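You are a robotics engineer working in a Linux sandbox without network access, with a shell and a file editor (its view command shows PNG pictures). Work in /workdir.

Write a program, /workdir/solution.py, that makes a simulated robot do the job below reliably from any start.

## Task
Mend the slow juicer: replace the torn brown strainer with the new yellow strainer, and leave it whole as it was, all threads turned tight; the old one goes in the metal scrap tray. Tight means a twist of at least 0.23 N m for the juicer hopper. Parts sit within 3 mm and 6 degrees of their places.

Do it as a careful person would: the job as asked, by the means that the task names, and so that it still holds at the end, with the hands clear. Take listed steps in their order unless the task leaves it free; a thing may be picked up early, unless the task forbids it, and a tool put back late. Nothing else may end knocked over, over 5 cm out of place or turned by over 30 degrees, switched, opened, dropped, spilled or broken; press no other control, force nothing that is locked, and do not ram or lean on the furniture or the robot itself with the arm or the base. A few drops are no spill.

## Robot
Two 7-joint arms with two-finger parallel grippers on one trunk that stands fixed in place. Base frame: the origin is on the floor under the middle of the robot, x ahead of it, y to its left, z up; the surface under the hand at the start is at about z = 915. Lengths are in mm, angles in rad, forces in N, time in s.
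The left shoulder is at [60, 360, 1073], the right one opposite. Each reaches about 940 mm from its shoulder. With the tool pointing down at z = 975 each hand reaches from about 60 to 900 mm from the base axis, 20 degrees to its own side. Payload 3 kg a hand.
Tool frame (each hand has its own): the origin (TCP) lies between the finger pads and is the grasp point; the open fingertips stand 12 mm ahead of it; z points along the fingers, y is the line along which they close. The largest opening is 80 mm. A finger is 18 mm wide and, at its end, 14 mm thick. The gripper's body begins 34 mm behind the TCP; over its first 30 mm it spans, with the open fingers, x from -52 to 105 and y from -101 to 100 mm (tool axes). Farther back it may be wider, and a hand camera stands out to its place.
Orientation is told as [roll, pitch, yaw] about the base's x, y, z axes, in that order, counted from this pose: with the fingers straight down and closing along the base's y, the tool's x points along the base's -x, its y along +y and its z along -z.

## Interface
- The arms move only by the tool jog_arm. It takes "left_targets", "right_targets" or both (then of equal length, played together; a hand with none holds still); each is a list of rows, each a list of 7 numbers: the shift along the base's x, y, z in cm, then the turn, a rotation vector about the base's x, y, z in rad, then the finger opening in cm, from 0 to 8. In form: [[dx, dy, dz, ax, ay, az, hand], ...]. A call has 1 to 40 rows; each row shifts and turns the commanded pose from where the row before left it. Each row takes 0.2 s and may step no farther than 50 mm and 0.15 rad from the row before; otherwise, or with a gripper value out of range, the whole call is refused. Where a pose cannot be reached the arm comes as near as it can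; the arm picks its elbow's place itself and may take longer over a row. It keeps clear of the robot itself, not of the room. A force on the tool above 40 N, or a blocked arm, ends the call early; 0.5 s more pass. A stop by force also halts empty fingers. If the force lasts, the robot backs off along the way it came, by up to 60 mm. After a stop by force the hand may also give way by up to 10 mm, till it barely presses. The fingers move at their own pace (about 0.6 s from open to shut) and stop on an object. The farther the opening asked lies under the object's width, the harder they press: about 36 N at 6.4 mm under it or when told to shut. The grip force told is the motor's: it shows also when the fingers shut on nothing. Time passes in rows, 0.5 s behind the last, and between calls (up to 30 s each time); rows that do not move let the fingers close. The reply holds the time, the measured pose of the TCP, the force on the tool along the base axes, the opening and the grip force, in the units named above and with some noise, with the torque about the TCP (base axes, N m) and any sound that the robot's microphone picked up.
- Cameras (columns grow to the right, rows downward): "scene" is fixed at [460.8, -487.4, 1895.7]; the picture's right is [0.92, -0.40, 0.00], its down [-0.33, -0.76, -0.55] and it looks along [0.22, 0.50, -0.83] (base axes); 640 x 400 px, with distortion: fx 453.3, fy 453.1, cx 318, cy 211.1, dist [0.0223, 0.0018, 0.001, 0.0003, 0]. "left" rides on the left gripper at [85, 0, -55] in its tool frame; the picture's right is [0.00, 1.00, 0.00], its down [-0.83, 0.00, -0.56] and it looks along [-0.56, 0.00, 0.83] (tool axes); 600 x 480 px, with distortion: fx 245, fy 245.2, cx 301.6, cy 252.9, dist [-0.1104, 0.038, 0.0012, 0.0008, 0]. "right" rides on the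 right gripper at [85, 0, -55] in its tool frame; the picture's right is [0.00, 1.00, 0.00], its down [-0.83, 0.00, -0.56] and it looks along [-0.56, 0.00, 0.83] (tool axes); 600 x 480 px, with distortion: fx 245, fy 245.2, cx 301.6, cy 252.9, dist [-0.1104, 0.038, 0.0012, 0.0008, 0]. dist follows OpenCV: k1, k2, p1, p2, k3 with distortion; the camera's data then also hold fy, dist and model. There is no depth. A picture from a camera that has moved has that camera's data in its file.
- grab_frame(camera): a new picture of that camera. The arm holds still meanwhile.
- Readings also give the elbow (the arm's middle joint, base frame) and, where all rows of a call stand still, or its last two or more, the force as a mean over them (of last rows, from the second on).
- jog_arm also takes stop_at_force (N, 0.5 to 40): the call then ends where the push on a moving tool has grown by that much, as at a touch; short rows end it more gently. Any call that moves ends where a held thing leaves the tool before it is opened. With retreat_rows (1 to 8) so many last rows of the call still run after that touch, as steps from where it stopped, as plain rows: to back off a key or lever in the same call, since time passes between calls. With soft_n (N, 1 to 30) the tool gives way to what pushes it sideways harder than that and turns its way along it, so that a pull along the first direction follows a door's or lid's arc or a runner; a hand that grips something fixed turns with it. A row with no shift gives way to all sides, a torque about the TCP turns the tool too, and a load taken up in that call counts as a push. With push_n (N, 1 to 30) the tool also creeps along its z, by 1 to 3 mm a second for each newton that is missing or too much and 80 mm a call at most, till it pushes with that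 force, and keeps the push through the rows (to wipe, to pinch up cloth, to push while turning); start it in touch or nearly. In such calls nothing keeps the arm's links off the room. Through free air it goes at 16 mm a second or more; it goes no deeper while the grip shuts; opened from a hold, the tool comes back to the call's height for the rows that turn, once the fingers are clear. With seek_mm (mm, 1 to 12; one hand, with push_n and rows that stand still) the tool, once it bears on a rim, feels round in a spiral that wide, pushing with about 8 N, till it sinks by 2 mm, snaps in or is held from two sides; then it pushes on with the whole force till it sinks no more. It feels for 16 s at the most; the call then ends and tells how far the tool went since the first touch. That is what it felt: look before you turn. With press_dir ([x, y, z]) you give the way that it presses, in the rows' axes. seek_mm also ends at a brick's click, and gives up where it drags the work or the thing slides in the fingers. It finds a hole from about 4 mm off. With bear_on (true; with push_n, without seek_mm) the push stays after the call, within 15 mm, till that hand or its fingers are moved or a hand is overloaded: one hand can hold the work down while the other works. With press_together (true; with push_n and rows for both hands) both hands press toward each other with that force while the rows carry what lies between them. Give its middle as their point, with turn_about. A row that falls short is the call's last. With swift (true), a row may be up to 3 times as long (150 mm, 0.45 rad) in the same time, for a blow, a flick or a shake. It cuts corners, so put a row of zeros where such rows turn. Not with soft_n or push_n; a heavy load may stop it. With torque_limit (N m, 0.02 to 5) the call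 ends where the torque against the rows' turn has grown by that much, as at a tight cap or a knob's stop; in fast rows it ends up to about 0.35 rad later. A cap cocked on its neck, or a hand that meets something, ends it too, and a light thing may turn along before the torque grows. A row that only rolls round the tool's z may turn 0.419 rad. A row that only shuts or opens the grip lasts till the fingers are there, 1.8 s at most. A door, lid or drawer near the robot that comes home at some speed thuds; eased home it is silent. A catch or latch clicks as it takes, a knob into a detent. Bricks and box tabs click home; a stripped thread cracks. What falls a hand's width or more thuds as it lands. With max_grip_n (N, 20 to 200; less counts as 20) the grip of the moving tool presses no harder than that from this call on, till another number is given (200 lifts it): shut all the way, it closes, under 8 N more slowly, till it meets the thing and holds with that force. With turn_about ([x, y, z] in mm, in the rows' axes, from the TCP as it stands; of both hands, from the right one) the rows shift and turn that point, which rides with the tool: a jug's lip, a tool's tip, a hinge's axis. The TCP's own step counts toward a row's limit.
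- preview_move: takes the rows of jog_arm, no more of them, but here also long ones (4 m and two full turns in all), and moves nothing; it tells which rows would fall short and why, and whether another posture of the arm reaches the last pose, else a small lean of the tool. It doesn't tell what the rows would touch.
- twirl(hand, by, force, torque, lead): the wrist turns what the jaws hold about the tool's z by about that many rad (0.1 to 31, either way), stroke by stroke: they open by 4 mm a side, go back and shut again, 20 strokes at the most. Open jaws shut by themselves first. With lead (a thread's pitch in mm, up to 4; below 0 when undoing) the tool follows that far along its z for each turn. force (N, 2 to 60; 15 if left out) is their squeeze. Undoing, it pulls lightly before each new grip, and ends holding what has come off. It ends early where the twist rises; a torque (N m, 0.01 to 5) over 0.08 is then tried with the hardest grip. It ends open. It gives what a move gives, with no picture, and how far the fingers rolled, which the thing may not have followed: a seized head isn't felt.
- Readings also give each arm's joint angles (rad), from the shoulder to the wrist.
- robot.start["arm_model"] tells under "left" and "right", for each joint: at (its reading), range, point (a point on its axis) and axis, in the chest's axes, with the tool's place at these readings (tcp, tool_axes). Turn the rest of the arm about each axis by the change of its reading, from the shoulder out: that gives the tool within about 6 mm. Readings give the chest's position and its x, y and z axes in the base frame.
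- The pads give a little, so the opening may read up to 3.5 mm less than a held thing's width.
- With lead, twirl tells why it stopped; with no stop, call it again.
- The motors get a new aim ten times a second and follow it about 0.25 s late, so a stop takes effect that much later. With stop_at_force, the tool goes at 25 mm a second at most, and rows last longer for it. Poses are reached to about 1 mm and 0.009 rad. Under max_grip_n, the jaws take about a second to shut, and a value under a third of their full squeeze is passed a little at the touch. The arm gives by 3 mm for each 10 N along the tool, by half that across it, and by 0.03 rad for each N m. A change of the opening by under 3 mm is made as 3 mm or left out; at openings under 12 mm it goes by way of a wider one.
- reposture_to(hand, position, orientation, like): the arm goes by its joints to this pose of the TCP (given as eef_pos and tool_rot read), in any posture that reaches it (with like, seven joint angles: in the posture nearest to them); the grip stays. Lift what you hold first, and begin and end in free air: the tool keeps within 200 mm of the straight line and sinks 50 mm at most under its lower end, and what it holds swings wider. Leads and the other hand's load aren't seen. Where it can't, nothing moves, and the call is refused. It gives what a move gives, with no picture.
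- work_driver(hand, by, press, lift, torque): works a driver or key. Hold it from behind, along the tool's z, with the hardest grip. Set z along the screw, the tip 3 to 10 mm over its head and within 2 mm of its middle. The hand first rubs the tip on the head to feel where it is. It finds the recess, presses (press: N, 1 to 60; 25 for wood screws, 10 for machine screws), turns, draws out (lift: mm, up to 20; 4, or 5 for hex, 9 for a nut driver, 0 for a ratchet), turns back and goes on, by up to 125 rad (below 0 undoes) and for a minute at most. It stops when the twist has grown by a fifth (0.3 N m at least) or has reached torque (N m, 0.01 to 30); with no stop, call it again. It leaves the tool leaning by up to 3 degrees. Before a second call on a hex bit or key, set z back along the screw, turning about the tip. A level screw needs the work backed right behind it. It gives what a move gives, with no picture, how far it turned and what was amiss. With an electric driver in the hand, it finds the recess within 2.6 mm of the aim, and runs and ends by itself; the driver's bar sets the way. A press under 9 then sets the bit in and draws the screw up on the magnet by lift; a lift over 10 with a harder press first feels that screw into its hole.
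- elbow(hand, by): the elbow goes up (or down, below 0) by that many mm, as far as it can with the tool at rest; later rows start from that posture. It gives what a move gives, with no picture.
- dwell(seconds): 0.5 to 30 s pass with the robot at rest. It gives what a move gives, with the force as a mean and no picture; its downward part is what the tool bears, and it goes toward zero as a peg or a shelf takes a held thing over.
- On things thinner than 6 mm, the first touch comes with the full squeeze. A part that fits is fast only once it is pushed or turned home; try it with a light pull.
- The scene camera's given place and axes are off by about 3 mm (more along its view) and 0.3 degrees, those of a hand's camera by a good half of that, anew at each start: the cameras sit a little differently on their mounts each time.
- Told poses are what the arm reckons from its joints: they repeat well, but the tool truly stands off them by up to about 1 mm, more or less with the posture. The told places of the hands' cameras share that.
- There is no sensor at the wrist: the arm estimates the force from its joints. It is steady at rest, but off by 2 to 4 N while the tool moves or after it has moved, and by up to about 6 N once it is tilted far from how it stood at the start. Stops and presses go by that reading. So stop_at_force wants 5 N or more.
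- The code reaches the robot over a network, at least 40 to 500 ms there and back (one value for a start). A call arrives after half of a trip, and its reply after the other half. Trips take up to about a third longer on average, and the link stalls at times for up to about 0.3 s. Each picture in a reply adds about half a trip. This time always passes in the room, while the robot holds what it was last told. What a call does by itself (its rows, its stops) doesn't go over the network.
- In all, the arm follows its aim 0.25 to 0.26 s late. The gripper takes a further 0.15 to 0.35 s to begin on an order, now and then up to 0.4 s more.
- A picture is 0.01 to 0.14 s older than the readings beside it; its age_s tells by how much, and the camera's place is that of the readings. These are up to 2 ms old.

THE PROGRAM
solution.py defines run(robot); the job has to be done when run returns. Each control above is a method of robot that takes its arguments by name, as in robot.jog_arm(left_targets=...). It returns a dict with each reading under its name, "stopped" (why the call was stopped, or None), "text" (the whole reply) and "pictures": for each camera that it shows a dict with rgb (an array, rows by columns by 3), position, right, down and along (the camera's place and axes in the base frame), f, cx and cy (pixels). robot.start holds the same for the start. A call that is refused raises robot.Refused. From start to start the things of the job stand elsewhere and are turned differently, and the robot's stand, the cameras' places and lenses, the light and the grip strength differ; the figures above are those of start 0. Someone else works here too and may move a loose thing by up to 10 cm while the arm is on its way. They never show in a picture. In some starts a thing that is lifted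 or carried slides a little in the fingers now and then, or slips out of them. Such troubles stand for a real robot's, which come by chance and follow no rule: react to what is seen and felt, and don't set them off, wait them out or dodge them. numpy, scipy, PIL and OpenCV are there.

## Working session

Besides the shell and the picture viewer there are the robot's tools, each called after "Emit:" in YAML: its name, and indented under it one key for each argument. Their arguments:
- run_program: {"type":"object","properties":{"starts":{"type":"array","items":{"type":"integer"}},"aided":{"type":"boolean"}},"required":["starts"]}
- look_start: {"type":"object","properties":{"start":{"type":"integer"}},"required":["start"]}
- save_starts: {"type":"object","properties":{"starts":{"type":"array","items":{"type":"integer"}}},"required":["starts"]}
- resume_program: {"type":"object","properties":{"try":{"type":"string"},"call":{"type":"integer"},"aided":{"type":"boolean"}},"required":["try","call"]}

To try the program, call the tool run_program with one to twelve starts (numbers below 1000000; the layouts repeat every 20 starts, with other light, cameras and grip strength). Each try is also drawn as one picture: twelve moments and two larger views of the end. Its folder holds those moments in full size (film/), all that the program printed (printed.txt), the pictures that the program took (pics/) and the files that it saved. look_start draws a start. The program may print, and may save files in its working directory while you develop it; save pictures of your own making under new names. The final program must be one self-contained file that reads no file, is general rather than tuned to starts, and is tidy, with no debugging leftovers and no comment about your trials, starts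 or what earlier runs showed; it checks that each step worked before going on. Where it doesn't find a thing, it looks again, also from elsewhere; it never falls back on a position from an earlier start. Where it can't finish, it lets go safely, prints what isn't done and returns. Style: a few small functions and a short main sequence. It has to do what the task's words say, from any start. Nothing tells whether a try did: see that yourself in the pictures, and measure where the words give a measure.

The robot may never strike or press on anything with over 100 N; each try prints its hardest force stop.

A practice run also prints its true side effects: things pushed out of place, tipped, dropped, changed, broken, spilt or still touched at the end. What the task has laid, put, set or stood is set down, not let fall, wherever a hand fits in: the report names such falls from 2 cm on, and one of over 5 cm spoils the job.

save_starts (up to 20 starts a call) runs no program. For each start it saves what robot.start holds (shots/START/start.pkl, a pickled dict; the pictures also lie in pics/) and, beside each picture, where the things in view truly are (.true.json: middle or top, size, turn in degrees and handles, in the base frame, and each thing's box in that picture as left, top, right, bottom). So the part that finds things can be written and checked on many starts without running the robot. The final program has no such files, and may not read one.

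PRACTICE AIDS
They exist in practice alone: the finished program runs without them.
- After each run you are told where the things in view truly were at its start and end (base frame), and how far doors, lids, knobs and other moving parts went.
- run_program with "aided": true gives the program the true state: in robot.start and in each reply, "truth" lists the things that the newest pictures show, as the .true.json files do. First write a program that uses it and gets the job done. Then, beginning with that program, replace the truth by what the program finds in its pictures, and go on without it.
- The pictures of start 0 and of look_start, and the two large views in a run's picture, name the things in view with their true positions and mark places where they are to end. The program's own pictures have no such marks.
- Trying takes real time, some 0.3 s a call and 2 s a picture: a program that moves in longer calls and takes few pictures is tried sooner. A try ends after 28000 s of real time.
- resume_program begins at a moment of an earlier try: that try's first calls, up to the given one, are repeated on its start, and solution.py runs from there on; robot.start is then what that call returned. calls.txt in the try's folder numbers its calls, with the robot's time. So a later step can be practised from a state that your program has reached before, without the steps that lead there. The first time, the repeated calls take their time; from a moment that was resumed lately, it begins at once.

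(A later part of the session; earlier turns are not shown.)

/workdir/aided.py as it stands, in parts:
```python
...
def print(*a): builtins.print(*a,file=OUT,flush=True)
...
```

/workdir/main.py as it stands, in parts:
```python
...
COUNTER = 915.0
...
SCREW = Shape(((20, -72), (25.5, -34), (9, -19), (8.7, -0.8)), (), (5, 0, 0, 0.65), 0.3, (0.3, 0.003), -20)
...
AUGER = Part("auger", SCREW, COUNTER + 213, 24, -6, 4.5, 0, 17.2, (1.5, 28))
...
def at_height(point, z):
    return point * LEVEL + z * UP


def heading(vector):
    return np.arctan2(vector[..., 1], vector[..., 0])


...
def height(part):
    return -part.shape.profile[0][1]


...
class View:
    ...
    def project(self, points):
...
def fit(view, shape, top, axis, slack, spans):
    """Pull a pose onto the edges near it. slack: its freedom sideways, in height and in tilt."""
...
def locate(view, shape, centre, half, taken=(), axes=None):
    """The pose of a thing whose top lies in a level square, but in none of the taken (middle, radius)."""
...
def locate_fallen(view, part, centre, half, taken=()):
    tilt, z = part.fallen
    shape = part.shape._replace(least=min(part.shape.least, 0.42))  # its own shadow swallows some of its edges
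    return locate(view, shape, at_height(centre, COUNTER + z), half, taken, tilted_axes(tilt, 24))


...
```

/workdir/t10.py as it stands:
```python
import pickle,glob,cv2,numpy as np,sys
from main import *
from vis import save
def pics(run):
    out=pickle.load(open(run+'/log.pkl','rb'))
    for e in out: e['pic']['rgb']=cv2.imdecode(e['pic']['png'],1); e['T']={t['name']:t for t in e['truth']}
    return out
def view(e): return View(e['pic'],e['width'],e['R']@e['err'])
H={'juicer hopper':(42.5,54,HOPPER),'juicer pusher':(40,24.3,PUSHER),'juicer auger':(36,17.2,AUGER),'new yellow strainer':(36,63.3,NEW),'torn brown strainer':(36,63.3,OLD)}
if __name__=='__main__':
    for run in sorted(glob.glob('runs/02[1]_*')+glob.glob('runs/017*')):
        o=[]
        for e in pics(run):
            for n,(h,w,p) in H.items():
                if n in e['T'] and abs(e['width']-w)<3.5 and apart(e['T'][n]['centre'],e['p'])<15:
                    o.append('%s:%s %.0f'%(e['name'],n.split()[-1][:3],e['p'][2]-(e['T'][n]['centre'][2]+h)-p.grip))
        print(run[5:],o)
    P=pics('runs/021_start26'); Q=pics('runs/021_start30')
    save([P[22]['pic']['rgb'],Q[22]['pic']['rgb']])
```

```bash
cd /workdir; for s in 3 8; do echo == $s; awk '/INJECT/{f=1} f' runs/026_start$s/out.txt | head -34 | cut -c1-230; done; grep -A8 "set_down right" runs/026_start7/out.txt | cut -c1-130
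```

```text
== 3
INJECT new strainer 3.640235442941485
> recover left new strainer
  127 l2 t=238.4 p=[490.2, 416.7, 1092.1] r=[-0.714, -0.246, 0.216] F=[-0.6, -0.2, -0.8] Tz=0.06 w=45.1  
  128 l1 t=239.2 p=[490.2, 416.7, 1092.2] r=[-0.714, -0.246, 0.216] F=[-0.5, -0.2, -0.9] Tz=0.06 w=45.1  
> find_again left new strainer
  129 l7 t=241.3 p=[490.5, 417.9, 1137.1] r=[0.002, -0.004, 0.134] F=[-0.2, -0.2, 0.1] Tz=0.04 w=45.1  
  130 l1 t=242.2 p=[490.5, 417.6, 1136.7] r=[0.0, -0.004, 0.134] F=[-0.1, -1.2, -0.1] Tz=0.02 w=45.1  
  PIC 23
  NOFIT BASKET 0.33 [671.9 444.6 987.5] [10.2 10.1] err [186.5  43.2 -10.4]
  FIT BASKET 0.78 [469.9 427.9 967.2] [-13.9  53.2] err [-0.4 -0.5 -5.9]
> pick left new strainer
  132 l2 t=257.6 p=[490.6, 417.6, 1136.8] r=[0.0, -0.004, 0.134] F=[-0.2, -1.2, -0.1] Tz=0.03 w=45.1  
  133 l16 t=261.5 p=[464.6, 446.4, 1052.1] r=[-0.004, 0.803, 1.824] F=[-1.7, -0.9, -0.2] Tz=-0.05 w=45.1  
  134 l2 t=262.5 p=[464.9, 445.5, 1027.6] r=[-0.002, 0.801, 1.822] F=[-0.4, -0.3, 0.3] Tz=0.03 w=45.1  
  135 l1 t=263.3 p=[465.0, 445.7, 1027.9] r=[-0.003, 0.801, 1.822] F=[-0.5, -0.5, 0.1] Tz=0.02 w=45.1  
  PIC 24
  FIT BASKET 0.72 [471.1 428.7 966. ] [-14.3  53. ] err [ 1.1  0.4 -7.2]
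  137 l3 t=265.4 p=[465.8, 448.9, 972.1] r=[-0.002, 0.794, 1.831] F=[-0.2, -2.0, -0.6] Tz=0.23 w=45.1  
  138 l6 t=267.3 p=[471.3, 429.8, 965.9] r=[0.0, 0.792, 1.833] F=[-1.1, -0.4, -1.3] Tz=0.07 w=45.1  
  139 l2 t=273.1 p=[470.9, 429.8, 965.8] r=[0.0, 0.792, 1.833] F=[-1.2, -1.5, -1.9] Tz=0.17 w=61.0  
  140 l5 t=274.8 p=[470.4, 429.7, 985.7] r=[0.0, 0.792, 1.833] F=[-1.2, -1.0, -1.3] Tz=0.04 w=61.0  
> put_right left
> set_down left [786. 214. 915.]
  141 l7 t=276.8 p=[470.6, 430.1, 1114.0] r=[0.0, 0.791, 1.832] F=[-1.5, -0.8, -1.0] Tz=0.19 w=61.0  
  142 l20 t=282.2 p=[786.6, 215.0, 1124.3] r=[0.0, -0.487, -0.199] F=[0.4, -1.6, 0.0] Tz=0.0 w=61.0  
  143 l6 t=284.2 p=[787.0, 212.8, 1034.4] r=[0.0, -0.487, -0.199] F=[0.3, -0.6, -0.6] Tz=0.14 w=61.0 STOP in row 6 (left hand): the arm was blocked (forearm on something outside); the commanded pose is now the measured one ['the l
SETBACK set_down the left hand did not get where it was sent
> recover left new strainer
> set_down left [786. 214. 915.]
  144 l1 t=285.3 p=[789.2, 212.4, 1038.2] r=[-0.003, -0.506, -0.195] F=[-0.2, -0.9, -1.3] Tz=0.13 w=61.0 STOP in row 1 (left hand): the arm was blocked (forearm on something outside); the commanded pose is now the measured one ['t
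SETBACK set_down the left hand did not get where it was sent
> finish
> set_down left [786. 214. 915.]
  145 l1 t=287.1 p=[790.1, 210.8, 1051.4] r=[-0.003, -0.513, -0.194] F=[-0.5, -1.1, -2.4] Tz=-0.08 w=61.0 STOP in row 1 (left hand): the arm was blocked (forearm on something outside); the commanded pose is now the measured one ['
== 8
INJECT new strainer 0.3623519881608616
> recover left new strainer
  132 l2 t=255.8 p=[570.0, 295.6, 1093.1] r=[0.691, 0.323, -0.009] F=[2.0, -0.2, -0.6] Tz=0.05 w=45.2  
  133 l1 t=256.7 p=[570.0, 295.6, 1093.1] r=[0.691, 0.323, -0.009] F=[2.0, -0.2, -0.6] Tz=0.04 w=45.2  
> find_again left new strainer
  134 l7 t=258.9 p=[570.9, 295.9, 1136.9] r=[0.002, -0.002, -0.122] F=[1.1, 1.5, -0.4] Tz=-0.1 w=45.2  
  135 l1 t=259.8 p=[570.1, 295.9, 1137.3] r=[0.004, 0.0, -0.122] F=[1.1, 1.6, -0.1] Tz=-0.08 w=45.2  
  PIC 23
  NOFIT BASKET 0.42 [579.5 322.  987.3] [ 0.1 15.7] err [-24.6  -4.9 -11.3]
  NOFIT BASKET 0.41 [545.4 306.7 966. ] [55.   6.7] err [-93.2 -14.6  -7.1]
  137 l5 t=274.1 p=[480.5, 306.4, 1135.9] r=[0.0, 0.005, -0.132] F=[1.0, 0.8, -0.5] Tz=-0.02 w=45.2  
  138 l1 t=275.1 p=[480.7, 306.5, 1136.1] r=[0.0, 0.007, -0.133] F=[0.9, 0.9, -0.4] Tz=-0.02 w=45.2  
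  PIC 24
  NOFIT BASKET 0.49 [565.  318.9 987. ] [-9.3 10.5] err [-33.2  -4.8 -11.9]
  FIT BASKET 0.42 [588.5 310.7 966. ] [-38.5  39.4] err [  8.7 -31.1  -7.9]
> pick left new strainer
  140 l2 t=287.6 p=[480.7, 306.5, 1136.1] r=[0.0, 0.005, -0.132] F=[0.8, 0.9, -0.3] Tz=-0.02 w=45.2  
  141 l17 t=291.7 p=[480.3, 306.2, 1136.7] r=[-0.005, -0.002, -2.063] F=[0.5, 1.5, 1.1] Tz=-0.02 w=45.2  
  142 l17 t=296.0 p=[575.9, 325.3, 1051.3] r=[0.003, 0.792, 2.347] F=[-0.1, -0.9, -1.2] Tz=-0.07 w=45.2  
  143 l2 t=297.2 p=[574.7, 324.1, 1026.7] r=[0.002, 0.805, 2.345] F=[-0.9, -0.5, -0.5] Tz=-0.02 w=45.2  
  144 l1 t=298.1 p=[574.7, 324.4, 1026.8] r=[0.002, 0.805, 2.347] F=[-1.0, -0.6, -0.6] Tz=-0.02 w=45.2  
  PIC 25
  FIT BASKET 0.66 [619.1 282.8 965.9] [ 23.  -49.5] err [ 0.7 -3.1 -9. ]
  146 l2 t=300.2 p=[574.7, 324.8, 1051.6] r=[0.0, 0.803, 2.346] F=[-2.1, -1.9, -1.8] Tz=0.08 w=45.2  
  147 l14 t=303.9 p=[574.5, 324.2, 1051.8] r=[0.0, 0.0, -2.486] F=[0.4, 1.5, 0.0] Tz=-0.13 w=45.2  
  148 l13 t=307.3 p=[627.2, 265.9, 1094.9] r=[-0.002, 0.805, -1.14] F=[-0.3, 1.4, 0.3] Tz=-0.12 w=45.2  
  149 l4 t=308.8 p=[626.7, 265.7, 1026.5] r=[-0.006, 0.799, -1.14] F=[-0.7, 2.6, 0.8] Tz=0.14 w=45.2  
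  150 l1 t=309.8 p=[626.8, 265.5, 1026.9] r=[-0.006, 0.798, -1.14] F=[-0.6, 2.3, 0.5] Tz=0.13 w=45.2  
  PIC 26
  FIT BASKET 0.55 [623.7 284.4 965.8] [ 26.3 -48. ] err [ 3.2 -2.4 -8.8]
  152 l1 t=311.7 p=[632.9, 267.1, 1027.4] r=[0.014, 0.801, -1.06] F=[-0.3, 1.9, -0.7] Tz=0.03 w=45.2  ['the left forearm leant on something, up to 6 N']
  153 l1 t=312.7 p=[633.2, 267.2, 1027.3] r=[0.014, 0.801, -1.062] F=[-0.3, 2.2, -0.6] Tz=0.05 w=45.2  ['the left forearm leant on something, up to 6 N']
  PIC 27
  FIT BASKET 0.54 [623.3 284.6 965.9] [ 26.8 -47.5] err [ 2.5 -2.6 -9.2]
> set_down right [ 567. -210.  919.]
  98 r5 t=190.1 p=[567.3, -210.1, 1027.7] r=[-0.003, -0.056, 0.29] F=[-0.4, -1.1, 1.4] Tz=-0.04 w=63.2  
  99 r17 t=194.0 p=[568.1, -209.6, 992.0] r=[-0.007, -0.061, 0.288] F=[-0.5, 0.2, 0.4] Tz=-0.1 w=63.2 STOP in row 16 (right hand):
  100 r1 t=194.9 p=[567.8, -209.5, 993.0] r=[-0.007, -0.061, 0.288] F=[-0.6, 0.1, -0.2] Tz=-0.05 w=63.2  
  101 r6 t=197.1 p=[567.8, -209.5, 993.7] r=[-0.005, -0.063, 0.288] F=[0.2, 0.0, -0.2] Tz=-0.08 w=45.4  
  102 r4 t=198.6 p=[568.4, -210.4, 992.5] r=[-0.009, -0.063, 0.29] F=[0.6, 0.3, 2.5] Tz=-0.08 w=45.4 STOP in row 4 (right hand): t
  103 r1 t=199.4 p=[567.0, -209.1, 997.9] r=[-0.007, -0.061, 0.288] F=[1.4, -0.6, 0.0] Tz=-0.1 w=45.4  
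  104 r5 t=201.1 p=[568.2, -209.2, 983.8] r=[-0.007, -0.061, 0.288] F=[1.0, 0.2, 2.9] Tz=0.05 w=45.4  
  105 r3 t=202.4 p=[568.2, -209.3, 1028.5] r=[-0.007, -0.061, 0.288] F=[0.3, -0.6, -0.6] Tz=0.03 w=45.4  
```

```bash
cd /workdir; grep -H -B2 -E "SETBACK.*(slipped|slid|askew|missed)" runs/0[01]*/out.txt runs/02[0-3]*/out.txt 2>/dev/null | cut -c6-175 | grep -v PIC | head -70; ls -d runs/0* | wc -l
```

```text
021_start20/out.txt-> insert left
021_start20/out.txt-  163 l6 t=282.4 p=[798.4, 384.2, 1099.4] r=[-0.004, -0.005, 0.037] F=[2.1, -1.3, 0.6] Tz=-0.08 w=0.0 STOP in row 6 (left hand): the held thing left t
021_start20/out.txt:SETBACK insert the hopper slipped out of the fingers

022_start26/out.txt-> insert left
022_start26/out.txt-  154 l6 t=277.4 p=[790.1, 242.0, 1075.7] r=[-0.006, -0.005, -0.162] F=[-0.5, 1.0, -0.3] Tz=-0.12 w=0.0 STOP in row 5 (left hand): the held thing left
022_start26/out.txt:SETBACK insert the auger slipped out of the fingers

022_start53/out.txt-  31 l2 t=58.5 p=[575.9, 85.6, 1295.3] r=[0.002, -0.003, -0.494] F=[0.1, 0.4, -4.2] Tz=0.1 w=24.4  
022_start53/out.txt-  32 l28 t=63.9 p=[748.2, 455.1, 1122.0] r=[-0.004, -0.005, 0.12] F=[0.3, 0.8, -2.4] Tz=0.04 w=0.0 STOP in row 24 (left hand): the held thing left the
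022_start53/out.txt:SETBACK set_down the pusher slipped out of the fingers

022_start67/out.txt-> insert left
022_start67/out.txt-  173 l8 t=286.2 p=[826.1, 206.3, 1085.4] r=[-0.005, -0.206, -0.199] F=[-0.2, -0.1, 1.2] Tz=-0.03 w=0.0 STOP in row 5 (left hand): the held thing left
022_start67/out.txt:SETBACK insert the hopper slipped out of the fingers

022_start67/out.txt-  184 l10 t=305.0 p=[826.6, 190.8, 982.8] r=[0.206, 0.143, -2.379] F=[-0.7, 0.4, 1.2] Tz=0.11 w=80.0  
022_start67/out.txt-  185 l2 t=306.9 p=[826.4, 190.8, 984.5] r=[0.195, 0.146, -2.38] F=[0.9, 0.9, 3.5] Tz=-0.06 w=57.5  
022_start67/out.txt:SETBACK pick the fingers missed the hopper
79
```

```bash
cd /workdir; for s in 4 5 7 12; do echo == $s; awk '/INJECT/{f=1} f' runs/026_start$s/out.txt | grep -E "INJECT|^>|FIT|STOP|leant|SETB" | head -24 | cut -c1-210; done
```

```text
== 4
INJECT pusher 0.7469531491652008
> recover left pusher
> find_again left pusher
  NOFIT PLUG 0.31 [575.1 537.3 995. ] [0. 0.] err [ -56.9 -129.7   14. ]
  FIT PLUG 0.43 [604.8 696.8 945.9] [-39.   41.6] err [0.  0.8 0.9]
> pick left pusher
  FIT PLUG 0.62 [605.4 697.  945.8] [-38.9  41.8] err [0.5 0.8 1.1]
> put_right left
  229 l14 t=440.9 p=[669.8, 561.1, 944.6] r=[0.002, 0.004, -2.829] F=[-0.4, 1.0, 0.0] Tz=0.07 w=23.9 STOP in row 14 (left hand): the force on the tool changed by as much as was asked; the commanded pose now lie
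> pick left pusher
  FIT PLUG 0.61 [668.2 550.8 945.6] [-54.3 -17.5] err [0.1 0.  1.2]
  FIT PLUG 0.61 [668.1 550.8 945.7] [-54.4 -17.4] err [ 0.  -0.1  1.2]
> put_right left
> set_down left [698. 570. 915.]
  247 l17 t=474.4 p=[699.1, 570.6, 992.2] r=[0.003, -0.67, 0.318] F=[0.4, 0.9, 0.4] Tz=-0.1 w=24.3 STOP in row 15 (left hand): the force on the tool changed by as much as was asked; the commanded pose now lies 
> pick left pusher
  FIT PLUG 0.58 [699.3 572.7 994.9] [0. 0.] err [ 1.3  0.7 -0.1]
  FIT PLUG 0.63 [ 699.8  572.9 1015.3] [0.5 0.3] err [1.5 0.7 0.3]
> install left
> insert left
  FIT PLUG 0.57 [ 513.6  127.  1298.9] [-0.1 -0.2] err [ 1.6  0.1 -0.1]
  FIT FUNNEL 0.58 [ 513.2  126.  1195. ] [ 0. -0.] err [1.2 0.  0.5]
  268 l24 t=510.1 p=[513.1, 125.9, 1215.3] r=[0.003, -0.01, -0.478] F=[-0.2, 0.5, 0.1] Tz=0.16 w=24.3 STOP in row 24 (left hand): the force on the tool changed by as much as was asked; the commanded pose now li
  FIT PLUG 0.57 [ 513.9  126.3 1219.5] [ 0. -0.] err [ 1.9  0.3 -0.5]
== 5
INJECT pusher 2.354109161759508
> recover left pusher
> find_again left pusher
  NOFIT PLUG 0.23 [793.  751.8 995. ] [ 0. -0.] err [-97.  273.8  14. ]
  FIT PLUG 0.61 [900.5 437.9 945.9] [ 16.2 -54.6] err [-0.8 -1.9  0.7]
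> pick left pusher
  FIT PLUG 0.64 [901.3 438.8 945.7] [ 16.5 -54.6] err [-0.2 -1.1  0.8]
> put_right left
  245 l14 t=391.4 p=[741.8, 561.9, 943.8] r=[-0.002, 0.004, -2.859] F=[0.3, 1.9, 0.6] Tz=0.11 w=23.5 STOP in row 14 (left hand): the force on the tool changed by as much as was asked; the commanded pose now lie
> pick left pusher
  FIT PLUG 0.62 [737.4 561.5 945.1] [-54.4 -17.1] err [-0.6 -1.5  0.4]
  FIT PLUG 0.63 [737.4 561.6 945.1] [-54.4 -17.1] err [-0.6 -1.5  0.4]
> put_right left
> set_down left [770. 570. 915.]
  266 l17 t=422.9 p=[770.2, 570.1, 992.4] r=[0.002, -0.679, 0.288] F=[1.4, 0.1, -0.8] Tz=-0.18 w=24.3 STOP in row 15 (left hand): the force on the tool changed by as much as was asked; the commanded pose now li
> pick left pusher
  FIT PLUG 0.66 [772.9 567.3 994.4] [0. 0.] err [ 0.9 -0.7 -0.6]
  FIT PLUG 0.69 [ 773.5  566.6 1015.7] [ 0.9 -0.3] err [ 0.8 -0.2 -0.3]
> install left
> insert left
  FIT PLUG 0.73 [ 584.9  154.6 1299. ] [ 0.4 -0.3] err [ 1.6 -1.2  0. ]
  FIT FUNNEL 0.63 [ 583.4  154.3 1195. ] [0. 0.] err [ 0.4 -0.8  0.5]
  286 l24 t=453.5 p=[582.7, 154.8, 1213.9] r=[-0.01, -0.019, -0.37] F=[0.2, 0.3, 0.0] Tz=0.02 w=24.2 STOP in row 24 (left hand): the force on the tool changed by as much as was asked; the commanded pose now lie
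  FIT PLUG 0.57 [ 583.   154.1 1219.9] [ 0. -0.] err [ 1.  -0.9 -0.1]
== 7
INJECT pusher 3.567101151911713
> recover left pusher
> find_again left pusher
  FIT PLUG 0.70 [762.5 466.  994.4] [-0.  0.] err [-1.5  0.  -0.6]
> pick left pusher
  FIT PLUG 0.66 [764.7 467.  994.2] [0. 0.] err [ 0.7  1.  -0.8]
  FIT PLUG 0.68 [ 764.5  468.4 1014.8] [ 0.7 -0.1] err [0.  0.4 0.8]
> install left
> insert left
  FIT PLUG 0.61 [ 656.5   32.6 1298.5] [0.1 0.1] err [ 0.4  0.5 -0.5]
  FIT FUNNEL 0.65 [ 656.1   33.5 1195. ] [0. 0.] err [-0.9  0.4  0.5]
  237 l24 t=412.4 p=[656.0, 32.7, 1214.6] r=[-0.002, -0.168, -0.494] F=[-1.1, -2.4, 0.4] Tz=0.02 w=24.1 STOP in row 24 (left hand): the force on the tool changed by as much as was asked; the commanded pose now 
  FIT PLUG 0.56 [ 655.8   33.2 1219.7] [ 0. -0.] err [-0.2  0.2 -0.3]
> finish
== 12
INJECT pusher 4.116697609724123
> recover left pusher
> find_again left pusher
  NOFIT PLUG 0.32 [637.6 506.6 994.9] [-0. -0.] err [-189.4  -16.4   13.9]
  FIT PLUG 0.55 [851.2 552.7 945.8] [35.9 44.3] err [-0.8 -1.2  0.6]
> pick left pusher
  FIT PLUG 0.68 [852.8 551.2 945.6] [37.5 43. ] err [-0.3 -1.8  0.9]
SETBACK pick the left hand did not get where it was sent
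> recover left pusher
> pick left pusher
  FIT PLUG 0.67 [852.9 551.5 945.8] [37.5 43. ] err [-0.3 -1.5  1.1]
  232 l3 t=414.4 p=[867.2, 568.1, 955.5] r=[-0.126, -0.178, 0.864] F=[0.3, -1.1, 0.9] Tz=0.09 w=50.3 STOP in row 3 (left hand): the force on the tool passed its limit at 47 N (the readings are from after the st
SETBACK pick the left hand did not get where it was sent
> recover left pusher
> pick left pusher
  FIT PLUG 0.67 [852.8 551.5 945.7] [37.5 43. ] err [-0.4 -1.5  1.1]
SETBACK pick the left hand did not get where it was sent
> recover left pusher
> pick left pusher
  FIT PLUG 0.67 [852.8 551.4 945.7] [37.5 43. ] err [-0.4 -1.6  1.1]
  248 l3 t=432.0 p=[866.2, 567.7, 955.3] r=[-0.122, -0.182, 0.862] F=[1.1, -1.3, 0.3] Tz=0.09 w=50.3 STOP in row 3 (left hand): the force on the tool passed its limit at 43 N (the readings are from after the st
SETBACK pick the left hand did not get where it was sent
> recover left pusher
> pick left pusher
```

```bash
cd /workdir; for s in 0 1 2; do echo == $s; awk '/INJECT/{f=1} f' runs/026_start$s/out.txt | grep -E "INJECT|FIT|PIC" | head -12 | cut -c1-110; done; cat > t15.py <<'EOF'
from t10 import *
out=[]
for s in (0,1,2):
    P=pics('runs/026_start%d'%s); n=0
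    for e in P:
        t=e['T'].get('juicer auger')
        if t and t['tilt']>50 and n<4:
            v=view(e); c=v.project(np.array(t['centre'])[None])[0].astype(int); n+=1
            x0,y0=np.clip(c[0]-60,0,480),np.clip(c[1]-60,0,360); print(s,e['name'],t['centre'],t['tilt'],t['yaw'],e['p'])
            out.append(cv2.resize(e['pic']['rgb'][y0:y0+120,x0:x0+120],None,fx=3,fy=3,interpolation=cv2.INTER_CUBIC))
im=np.vstack([np.hstack(out[i:i+4]) for i in (0,4,8)]); cv2.imwrite('pics/m.png',im[...,::-1])
EOF
python t15.py
```

```text
== 0
INJECT auger 2.865823454711632
  PIC 28
  FIT SCREW 0.45 [719.6 180.9 987. ] [-0. -0.] err [-7.4 33.9  8. ]
  PIC 29
  FIT SCREW 0.34 [731.9 158.  987. ] [0. 0.] err [ 4.9 11.   8. ]
  PIC 30
  NOFIT SCREW 0.26 [741.8 165.6 987. ] [-0. -0.] err [14.8 18.6  8. ]
  PIC 31
  FIT SCREW 0.42 [726.4 157.1 987. ] [0. 0.] err [-0.6 10.1  8. ]
  PIC 32
  NOFIT SCREW 0.27 [735.8 156.2 987. ] [ 0. -0.] err [8.8 9.2 8. ]
  PIC 33
== 1
INJECT auger 2.3145055539213373
  PIC 28
  FIT SCREW 0.37 [794.3 200.4 987. ] [-0.  0.] err [-2.7 18.4  8. ]
  PIC 29
  NOFIT SCREW 0.28 [782.7 203.9 987. ] [-0.  0.] err [-14.3  21.9   8. ]
  PIC 30
  FIT SCREW 0.34 [798.6 208.8 987. ] [ 0. -0.] err [ 1.6 26.8  8. ]
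  PIC 31
  NOFIT SCREW 0.29 [789.7 198.6 987. ] [0. 0.] err [-7.3 16.6  8. ]
  PIC 32
  FIT SCREW 0.35 [799.2 209.5 987. ] [-0. -0.] err [ 2.2 27.5  8. ]
  PIC 33
== 2
INJECT auger 0.24270355727360043
  PIC 28
  FIT SCREW 0.38 [684.1 285.3 987. ] [-0.  0.] err [  8.1 -10.7   9. ]
  PIC 29
  NOFIT SCREW 0.28 [661.9 302.3 987. ] [-0.  0.] err [-14.1   6.3   9. ]
  PIC 30
  FIT SCREW 0.31 [684.4 286.1 987. ] [-0.  0.] err [ 8.4 -9.9  9. ]
  PIC 31
  NOFIT SCREW 0.29 [662.6 302.9 987. ] [ 0. -0.] err [-13.4   6.9   9. ]
  PIC 32
  FIT SCREW 0.31 [684.7 286.9 987. ] [-0. -0.] err [ 8.7 -9.1  9. ]
  PIC 33
0 28 [727.0, 147.0, 943.0] 78 -16.0 [ 789.1  249.6 1137. ]
0 29 [727.0, 147.0, 943.0] 78 -16.0 [ 730.3  191.  1029.5]
0 30 [727.0, 147.0, 943.0] 78 -16.0 [ 745.   163.6 1030.4]
0 31 [727.0, 147.0, 943.0] 78 -16.0 [ 732.2  157.6 1175.1]
1 28 [797.0, 182.0, 943.0] 79 158.0 [ 797.7  324.7 1137.6]
1 29 [797.0, 182.0, 943.0] 79 158.0 [ 779.4  204.1 1031.3]
1 30 [797.0, 182.0, 943.0] 79 158.0 [ 794.9  200.3 1136.6]
1 31 [797.0, 182.0, 943.0] 79 158.0 [ 783.9  211.2 1031. ]
2 28 [676.0, 296.0, 942.0] 81 42.0 [ 799.2  314.3 1137.8]
2 29 [676.0, 296.0, 942.0] 81 42.0 [ 670.2  287.  1030.3]
2 30 [676.0, 296.0, 942.0] 81 42.0 [ 684.2  284.7 1137.5]
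2 31 [676.0, 296.0, 942.0] 81 42.0 [ 668.6  288.3 1031.5]
```

View /workdir/pics/m.png

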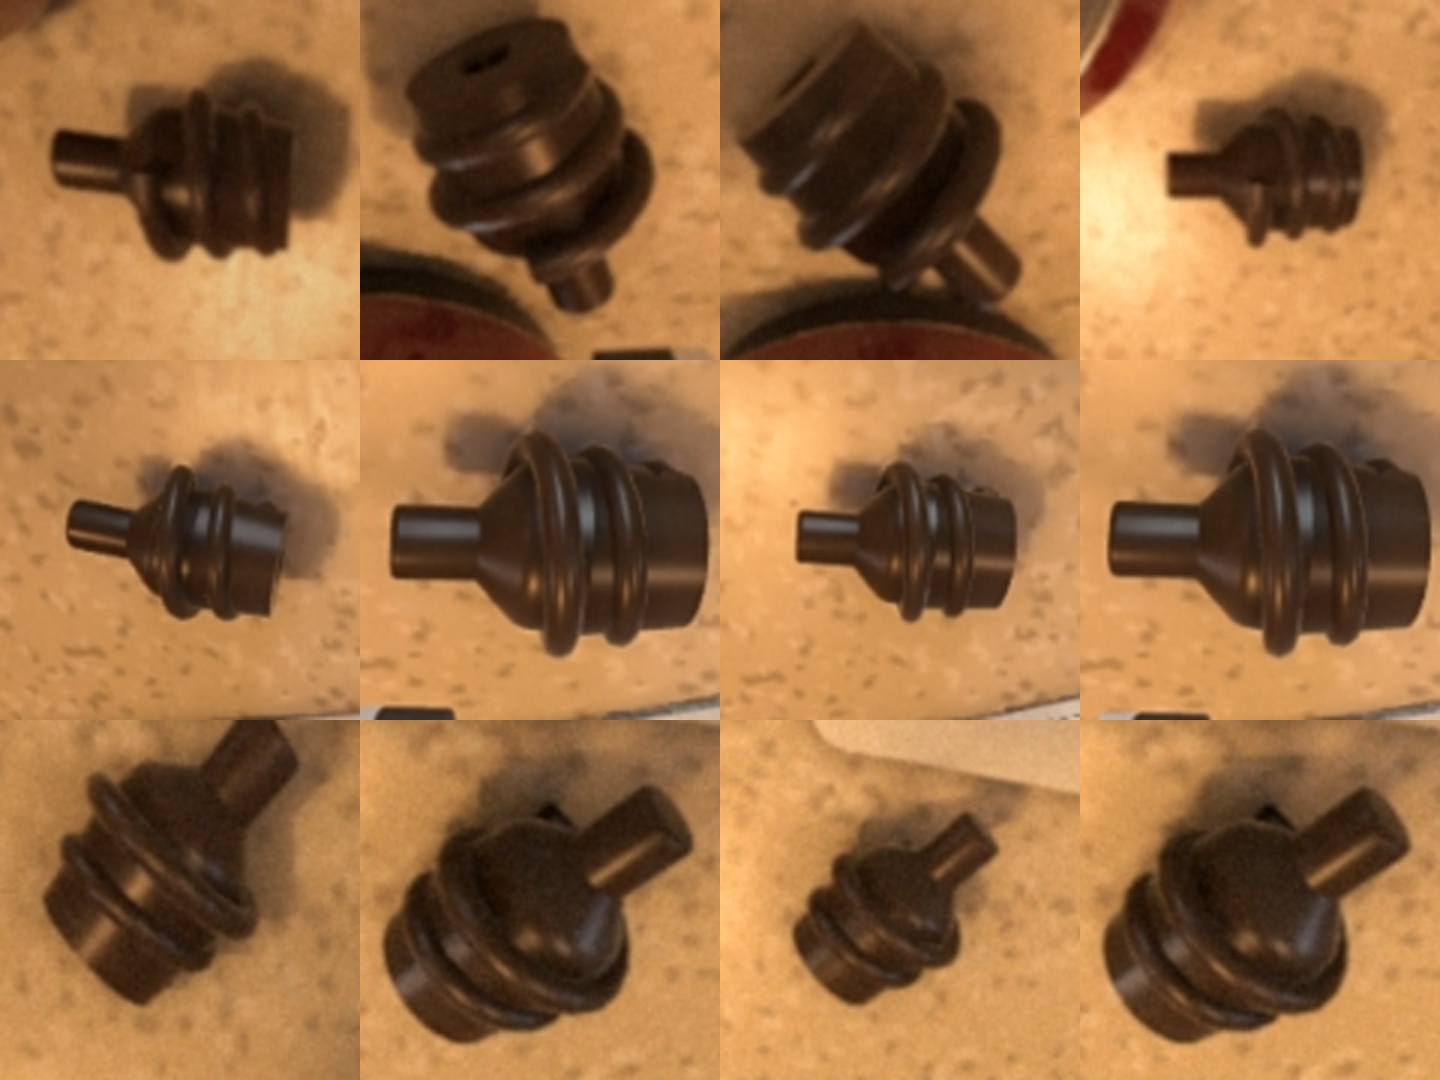

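```bash
cd /workdir; cat > t16.py <<'EOF'
from t10 import *
import main, time
from multiprocessing import Pool
A=AUGER._replace(fallen=(1.38,34))
def one(a):
    run,k,part,name,h=a
    e=pics(run)[k]; t=e['T'][name]; v=view(e); c=np.array(t['centre']); o=[]
    for mode in (0,1):
        p=part._replace(shape=part.shape._replace(least=-1))
        f=locate(v,p.shape,at_height(c+[20,-25,0],COUNTER+height(p)),60) if mode==0 else locate_fallen(v,p,c+[20,-25,0],90)
        o.append('%.2f %s'%(fit(v,p.shape,*f,(1,1,1),())[0],(f[0]-h*f[1]-c).round(1))+(' tilt %.0f hd %.0f'%(np.degrees(np.arccos(f[1][2])),np.degrees(heading(f[1]))) if mode else '') if f else None)
    return run[5:],k,t['tilt'],int(e['p'][2]),o
if __name__=='__main__':
    J=[]
    for s in (0,1,2):
        run='runs/026_start%d'%s
        J+=[(run,k,A,'juicer auger',36) for k in (26,27,28,29,30,31,33)]
    J=[j for j in J if 'juicer auger' in pics(j[0])[j[1]]['T']]
    for r in Pool(8).map(one,J): print(*r)
EOF
nproc; time python t16.py
```

```text
2
026_start0 26 0 1030 ['0.52 [-2.1 -0.3  0. ]', '0.32 [ 5.4 -4.9 -8.5] tilt 79 hd 165']
026_start0 27 0 1000 ['0.40 [  8.7   2.3 -19. ]', '0.35 [ 56.  -24.3 -27.6] tilt 79 hd 180']
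026_start0 28 78 1137 ['0.45 [-7.4 33.8  8. ]', '0.40 [-4.6 -0.7 -0.9] tilt 79 hd -106']
026_start0 29 78 1029 ['0.34 [7.  9.7 8. ]', '0.48 [-1.5  0.2 -1. ] tilt 79 hd -120']
026_start0 30 78 1030 ['0.25 [14.2 19.   8. ]', '0.39 [ 1.9 -0.8 -1. ] tilt 79 hd -105']
026_start0 31 78 1175 ['0.34 [-13.9  29.9   8. ]', '0.26 [-9.7  5.2 -0.6] tilt 79 hd 75']
026_start0 33 78 1175 ['0.44 [-10.6  27.2   8. ]', '0.27 [-9.4  5.5 -0.5] tilt 79 hd 76']
026_start1 26 0 1030 ['0.55 [ 0.2 -0.2  0. ]', '0.33 [ 5.   0.  -8.7] tilt 79 hd -180']
026_start1 27 0 1000 ['0.37 [ 20.8   0.3 -20. ]', '0.31 [ 75.9  -8.3 -29. ] tilt 79 hd 165']
026_start1 28 79 1137 ['0.37 [-2.8 18.4  8. ]', '0.40 [-2.   0.4 -0.7] tilt 79 hd -106']
026_start1 29 79 1031 ['0.24 [-9.7 16.7  8. ]', '0.35 [-1.7  0.5 -0.8] tilt 79 hd -105']
026_start1 30 79 1136 ['0.34 [ 1.6 26.7  8. ]', '0.38 [ 0.2  0.6 -0.8] tilt 79 hd -105']
026_start1 31 79 1031 ['0.28 [-12.7  22.3   8. ]', '0.39 [-1.3  0.5 -0.6] tilt 80 hd -106']
026_start1 33 79 1031 ['0.30 [-7.3 16.4  8. ]', '0.37 [-1.5  0.  -0.6] tilt 80 hd -106']
026_start2 26 0 1031 ['0.54 [ 0.7  1.7 -0. ]', '0.34 [ 6.5  2.2 -8.8] tilt 79 hd -0']
026_start2 27 0 1000 ['0.38 [  9.3   4.  -20. ]', '0.39 [ 54.   52.  -28.8] tilt 79 hd -45']
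026_start2 28 81 1137 ['0.38 [  8.2 -10.5   9. ]', '0.32 [ 1.4  1.9 -0.2] tilt 78 hd 120']
026_start2 29 81 1030 ['0.28 [-14.1   6.3   9. ]', '0.44 [-1.1 -2.4  0.2] tilt 79 hd 135']
026_start2 30 81 1137 ['0.44 [-7.9  4.6  9. ]', '0.39 [ 2.8  1.6 -0.1] tilt 79 hd 120']
026_start2 31 81 1031 ['0.29 [-13.2   6.9   9. ]', '0.41 [-1.4 -0.8 -0.1] tilt 79 hd 135']
026_start2 33 81 1031 ['0.30 [-13.    6.3   9. ]', '0.43 [-0.2 -2.7  0.2] tilt 79 hd 135']
real	0m28.953s
user	0m45.405s
sys	0m1.860s
```

```bash
cd /workdir; cat > t16.py <<'EOF'
from t10 import *
import main, time
from multiprocessing import Pool
A=AUGER._replace(fallen=(1.38,34))
prof={'a':SCREW.profile,'b':((21,-72),(26,-36),(9,-20),(8.7,-0.8)),'c':((21.5,-72),(28,-38),(24,-31),(9,-19),(8.7,-0.8))}
def one(a):
    run,k,part,name,h=a
    e=pics(run)[k]; t=e['T'][name]; v=view(e); c=np.array(t['centre']); o=[]
    for n,pr in prof.items():
        p=part._replace(shape=part.shape._replace(least=-1,round_from=-999,profile=pr))
        f=locate_fallen(v,p,c+[20,-25,0],90)
        o.append('%.2f %s'%(fit(v,p.shape,*f,(1,1,1),())[0],(f[0]-h*f[1]-c).round(1))+(' %.0f %.0f'%(np.degrees(np.arccos(f[1][2])),np.degrees(heading(f[1])))) if f else None)
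    return run[5:],k,t['tilt'],int(e['p'][2]),o
if __name__=='__main__':
    J=[]
    for s in (0,1,2):
        run='runs/026_start%d'%s
        J+=[(run,k,A,'juicer auger',36) for k in (26,28,29,30,31,33)]
    for r in Pool(2).map(one,J): print(*r)
EOF
time python t16.py
```

```text
026_start0 26 0 1030 ['0.33 [ 3.1 -0.7 -9.6] 78 179', '0.34 [ 0.3 -0.9 -9.1] 79 -180', '0.35 [ 3.8 -1.8 -8.1] 80 -1']
026_start0 28 78 1137 ['0.44 [-3.4 -2.5 -2.8] 76 -109', '0.35 [-1.6 -2.2 -1.2] 78 -117', '0.34 [-1.2 -1.7 -1.4] 78 -117']
026_start0 29 78 1029 ['0.57 [-1.7 -1.4 -1.2] 78 -108', '0.56 [-2.1 -1.5 -0.6] 79 -108', '0.59 [-2.2 -1.   1.7] 83 -109']
026_start0 30 78 1030 ['0.39 [ 3.6 -0.9 -0.8] 79 -105', '0.42 [-2.6 -1.  -0.8] 79 -109', '0.43 [-3.1 -1.  -0.9] 79 -108']
026_start0 31 78 1175 ['0.27 [-11.6   6.5  -1.1] 79 74', '0.26 [-11.7   7.6  -0.8] 79 74', '0.23 [-34.   15.7  -1.2] 78 -15']
026_start0 33 78 1175 ['0.28 [-11.9   5.8  -0.6] 79 74', '0.27 [-14.2 -69.2  -1. ] 79 89', '0.22 [ -2.  -61.4  -0.9] 79 107']
026_start1 26 0 1030 ['0.35 [  5.   -0.1 -10. ] 78 -180', '0.35 [  4.3  -0.  -10.3] 77 180', '0.30 [ 6.7 -2.2 -8.8] 79 0']
026_start1 28 79 1137 ['0.48 [ 0.1 -0.7 -0.4] 80 -110', '0.48 [-0.3 -1.5 -0.8] 79 -109', '0.45 [-0.6 -1.3 -1.7] 78 -109']
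026_start1 29 79 1031 ['0.40 [-0.4 -0.2 -0.1] 81 -107', '0.44 [ 0.4 -0.8 -0.7] 80 -109', '0.34 [-6.2  6.5 -1.2] 78 75']
026_start1 30 79 1136 ['0.39 [-0.1 -0.5 -1.9] 77 -107', '0.32 [-6.2  6.6  0. ] 81 75', '0.34 [ 0.6 -0.3 -2.1] 77 -105']
026_start1 31 79 1031 ['0.40 [ 0.7  0.9 -0.7] 80 -110', '0.42 [ 0.1 -0.3 -0.8] 80 -108', '0.34 [-0.7  0.8 -0.5] 80 -106']
026_start1 33 79 1031 ['0.41 [ 1.1 -0.5 -1.4] 79 -109', '0.41 [ 0.  -0.8 -0.7] 80 -109', '0.34 [124.2  27.3  -1.3] 78 163']
026_start2 26 0 1031 ['0.34 [ 6.9  1.3 -9. ] 79 2', '0.34 [ 7.1  1.6 -8.4] 80 0', '0.36 [ 7.6  1.3 -9. ] 79 -1']
026_start2 28 81 1137 ['0.35 [ 1.2  1.9 -1.2] 77 121', '0.33 [ 1.   2.  -0.3] 78 119', '0.33 [-2.3  0.  -0.7] 78 124']
026_start2 29 81 1030 ['0.43 [-0.9 -2.1 -0.8] 78 134', '0.57 [-0.2  1.   0.4] 79 131', '0.55 [ 0.1  0.7 -0.5] 78 131']
026_start2 30 81 1137 ['0.49 [ 0.6  0.5 -0.7] 78 131', '0.53 [ 0.5  1.  -0.8] 78 132', '0.44 [ 0.2  0.8 -1.5] 77 131']
026_start2 31 81 1031 ['0.41 [-1.8 -1.1 -0. ] 79 134', '0.50 [-0.5  1.3  0.7] 79 133', '0.43 [-0.9  0.4 -0.1] 79 134']
026_start2 33 81 1031 ['0.43 [-0.3 -2.4 -1. ] 77 134', '0.50 [-1.5 -0.2  0.2] 79 133', '0.55 [ 0.   0.6 -0.2] 78 131']
real	0m34.615s
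user	1m7.374s
sys	0m0.725s
```

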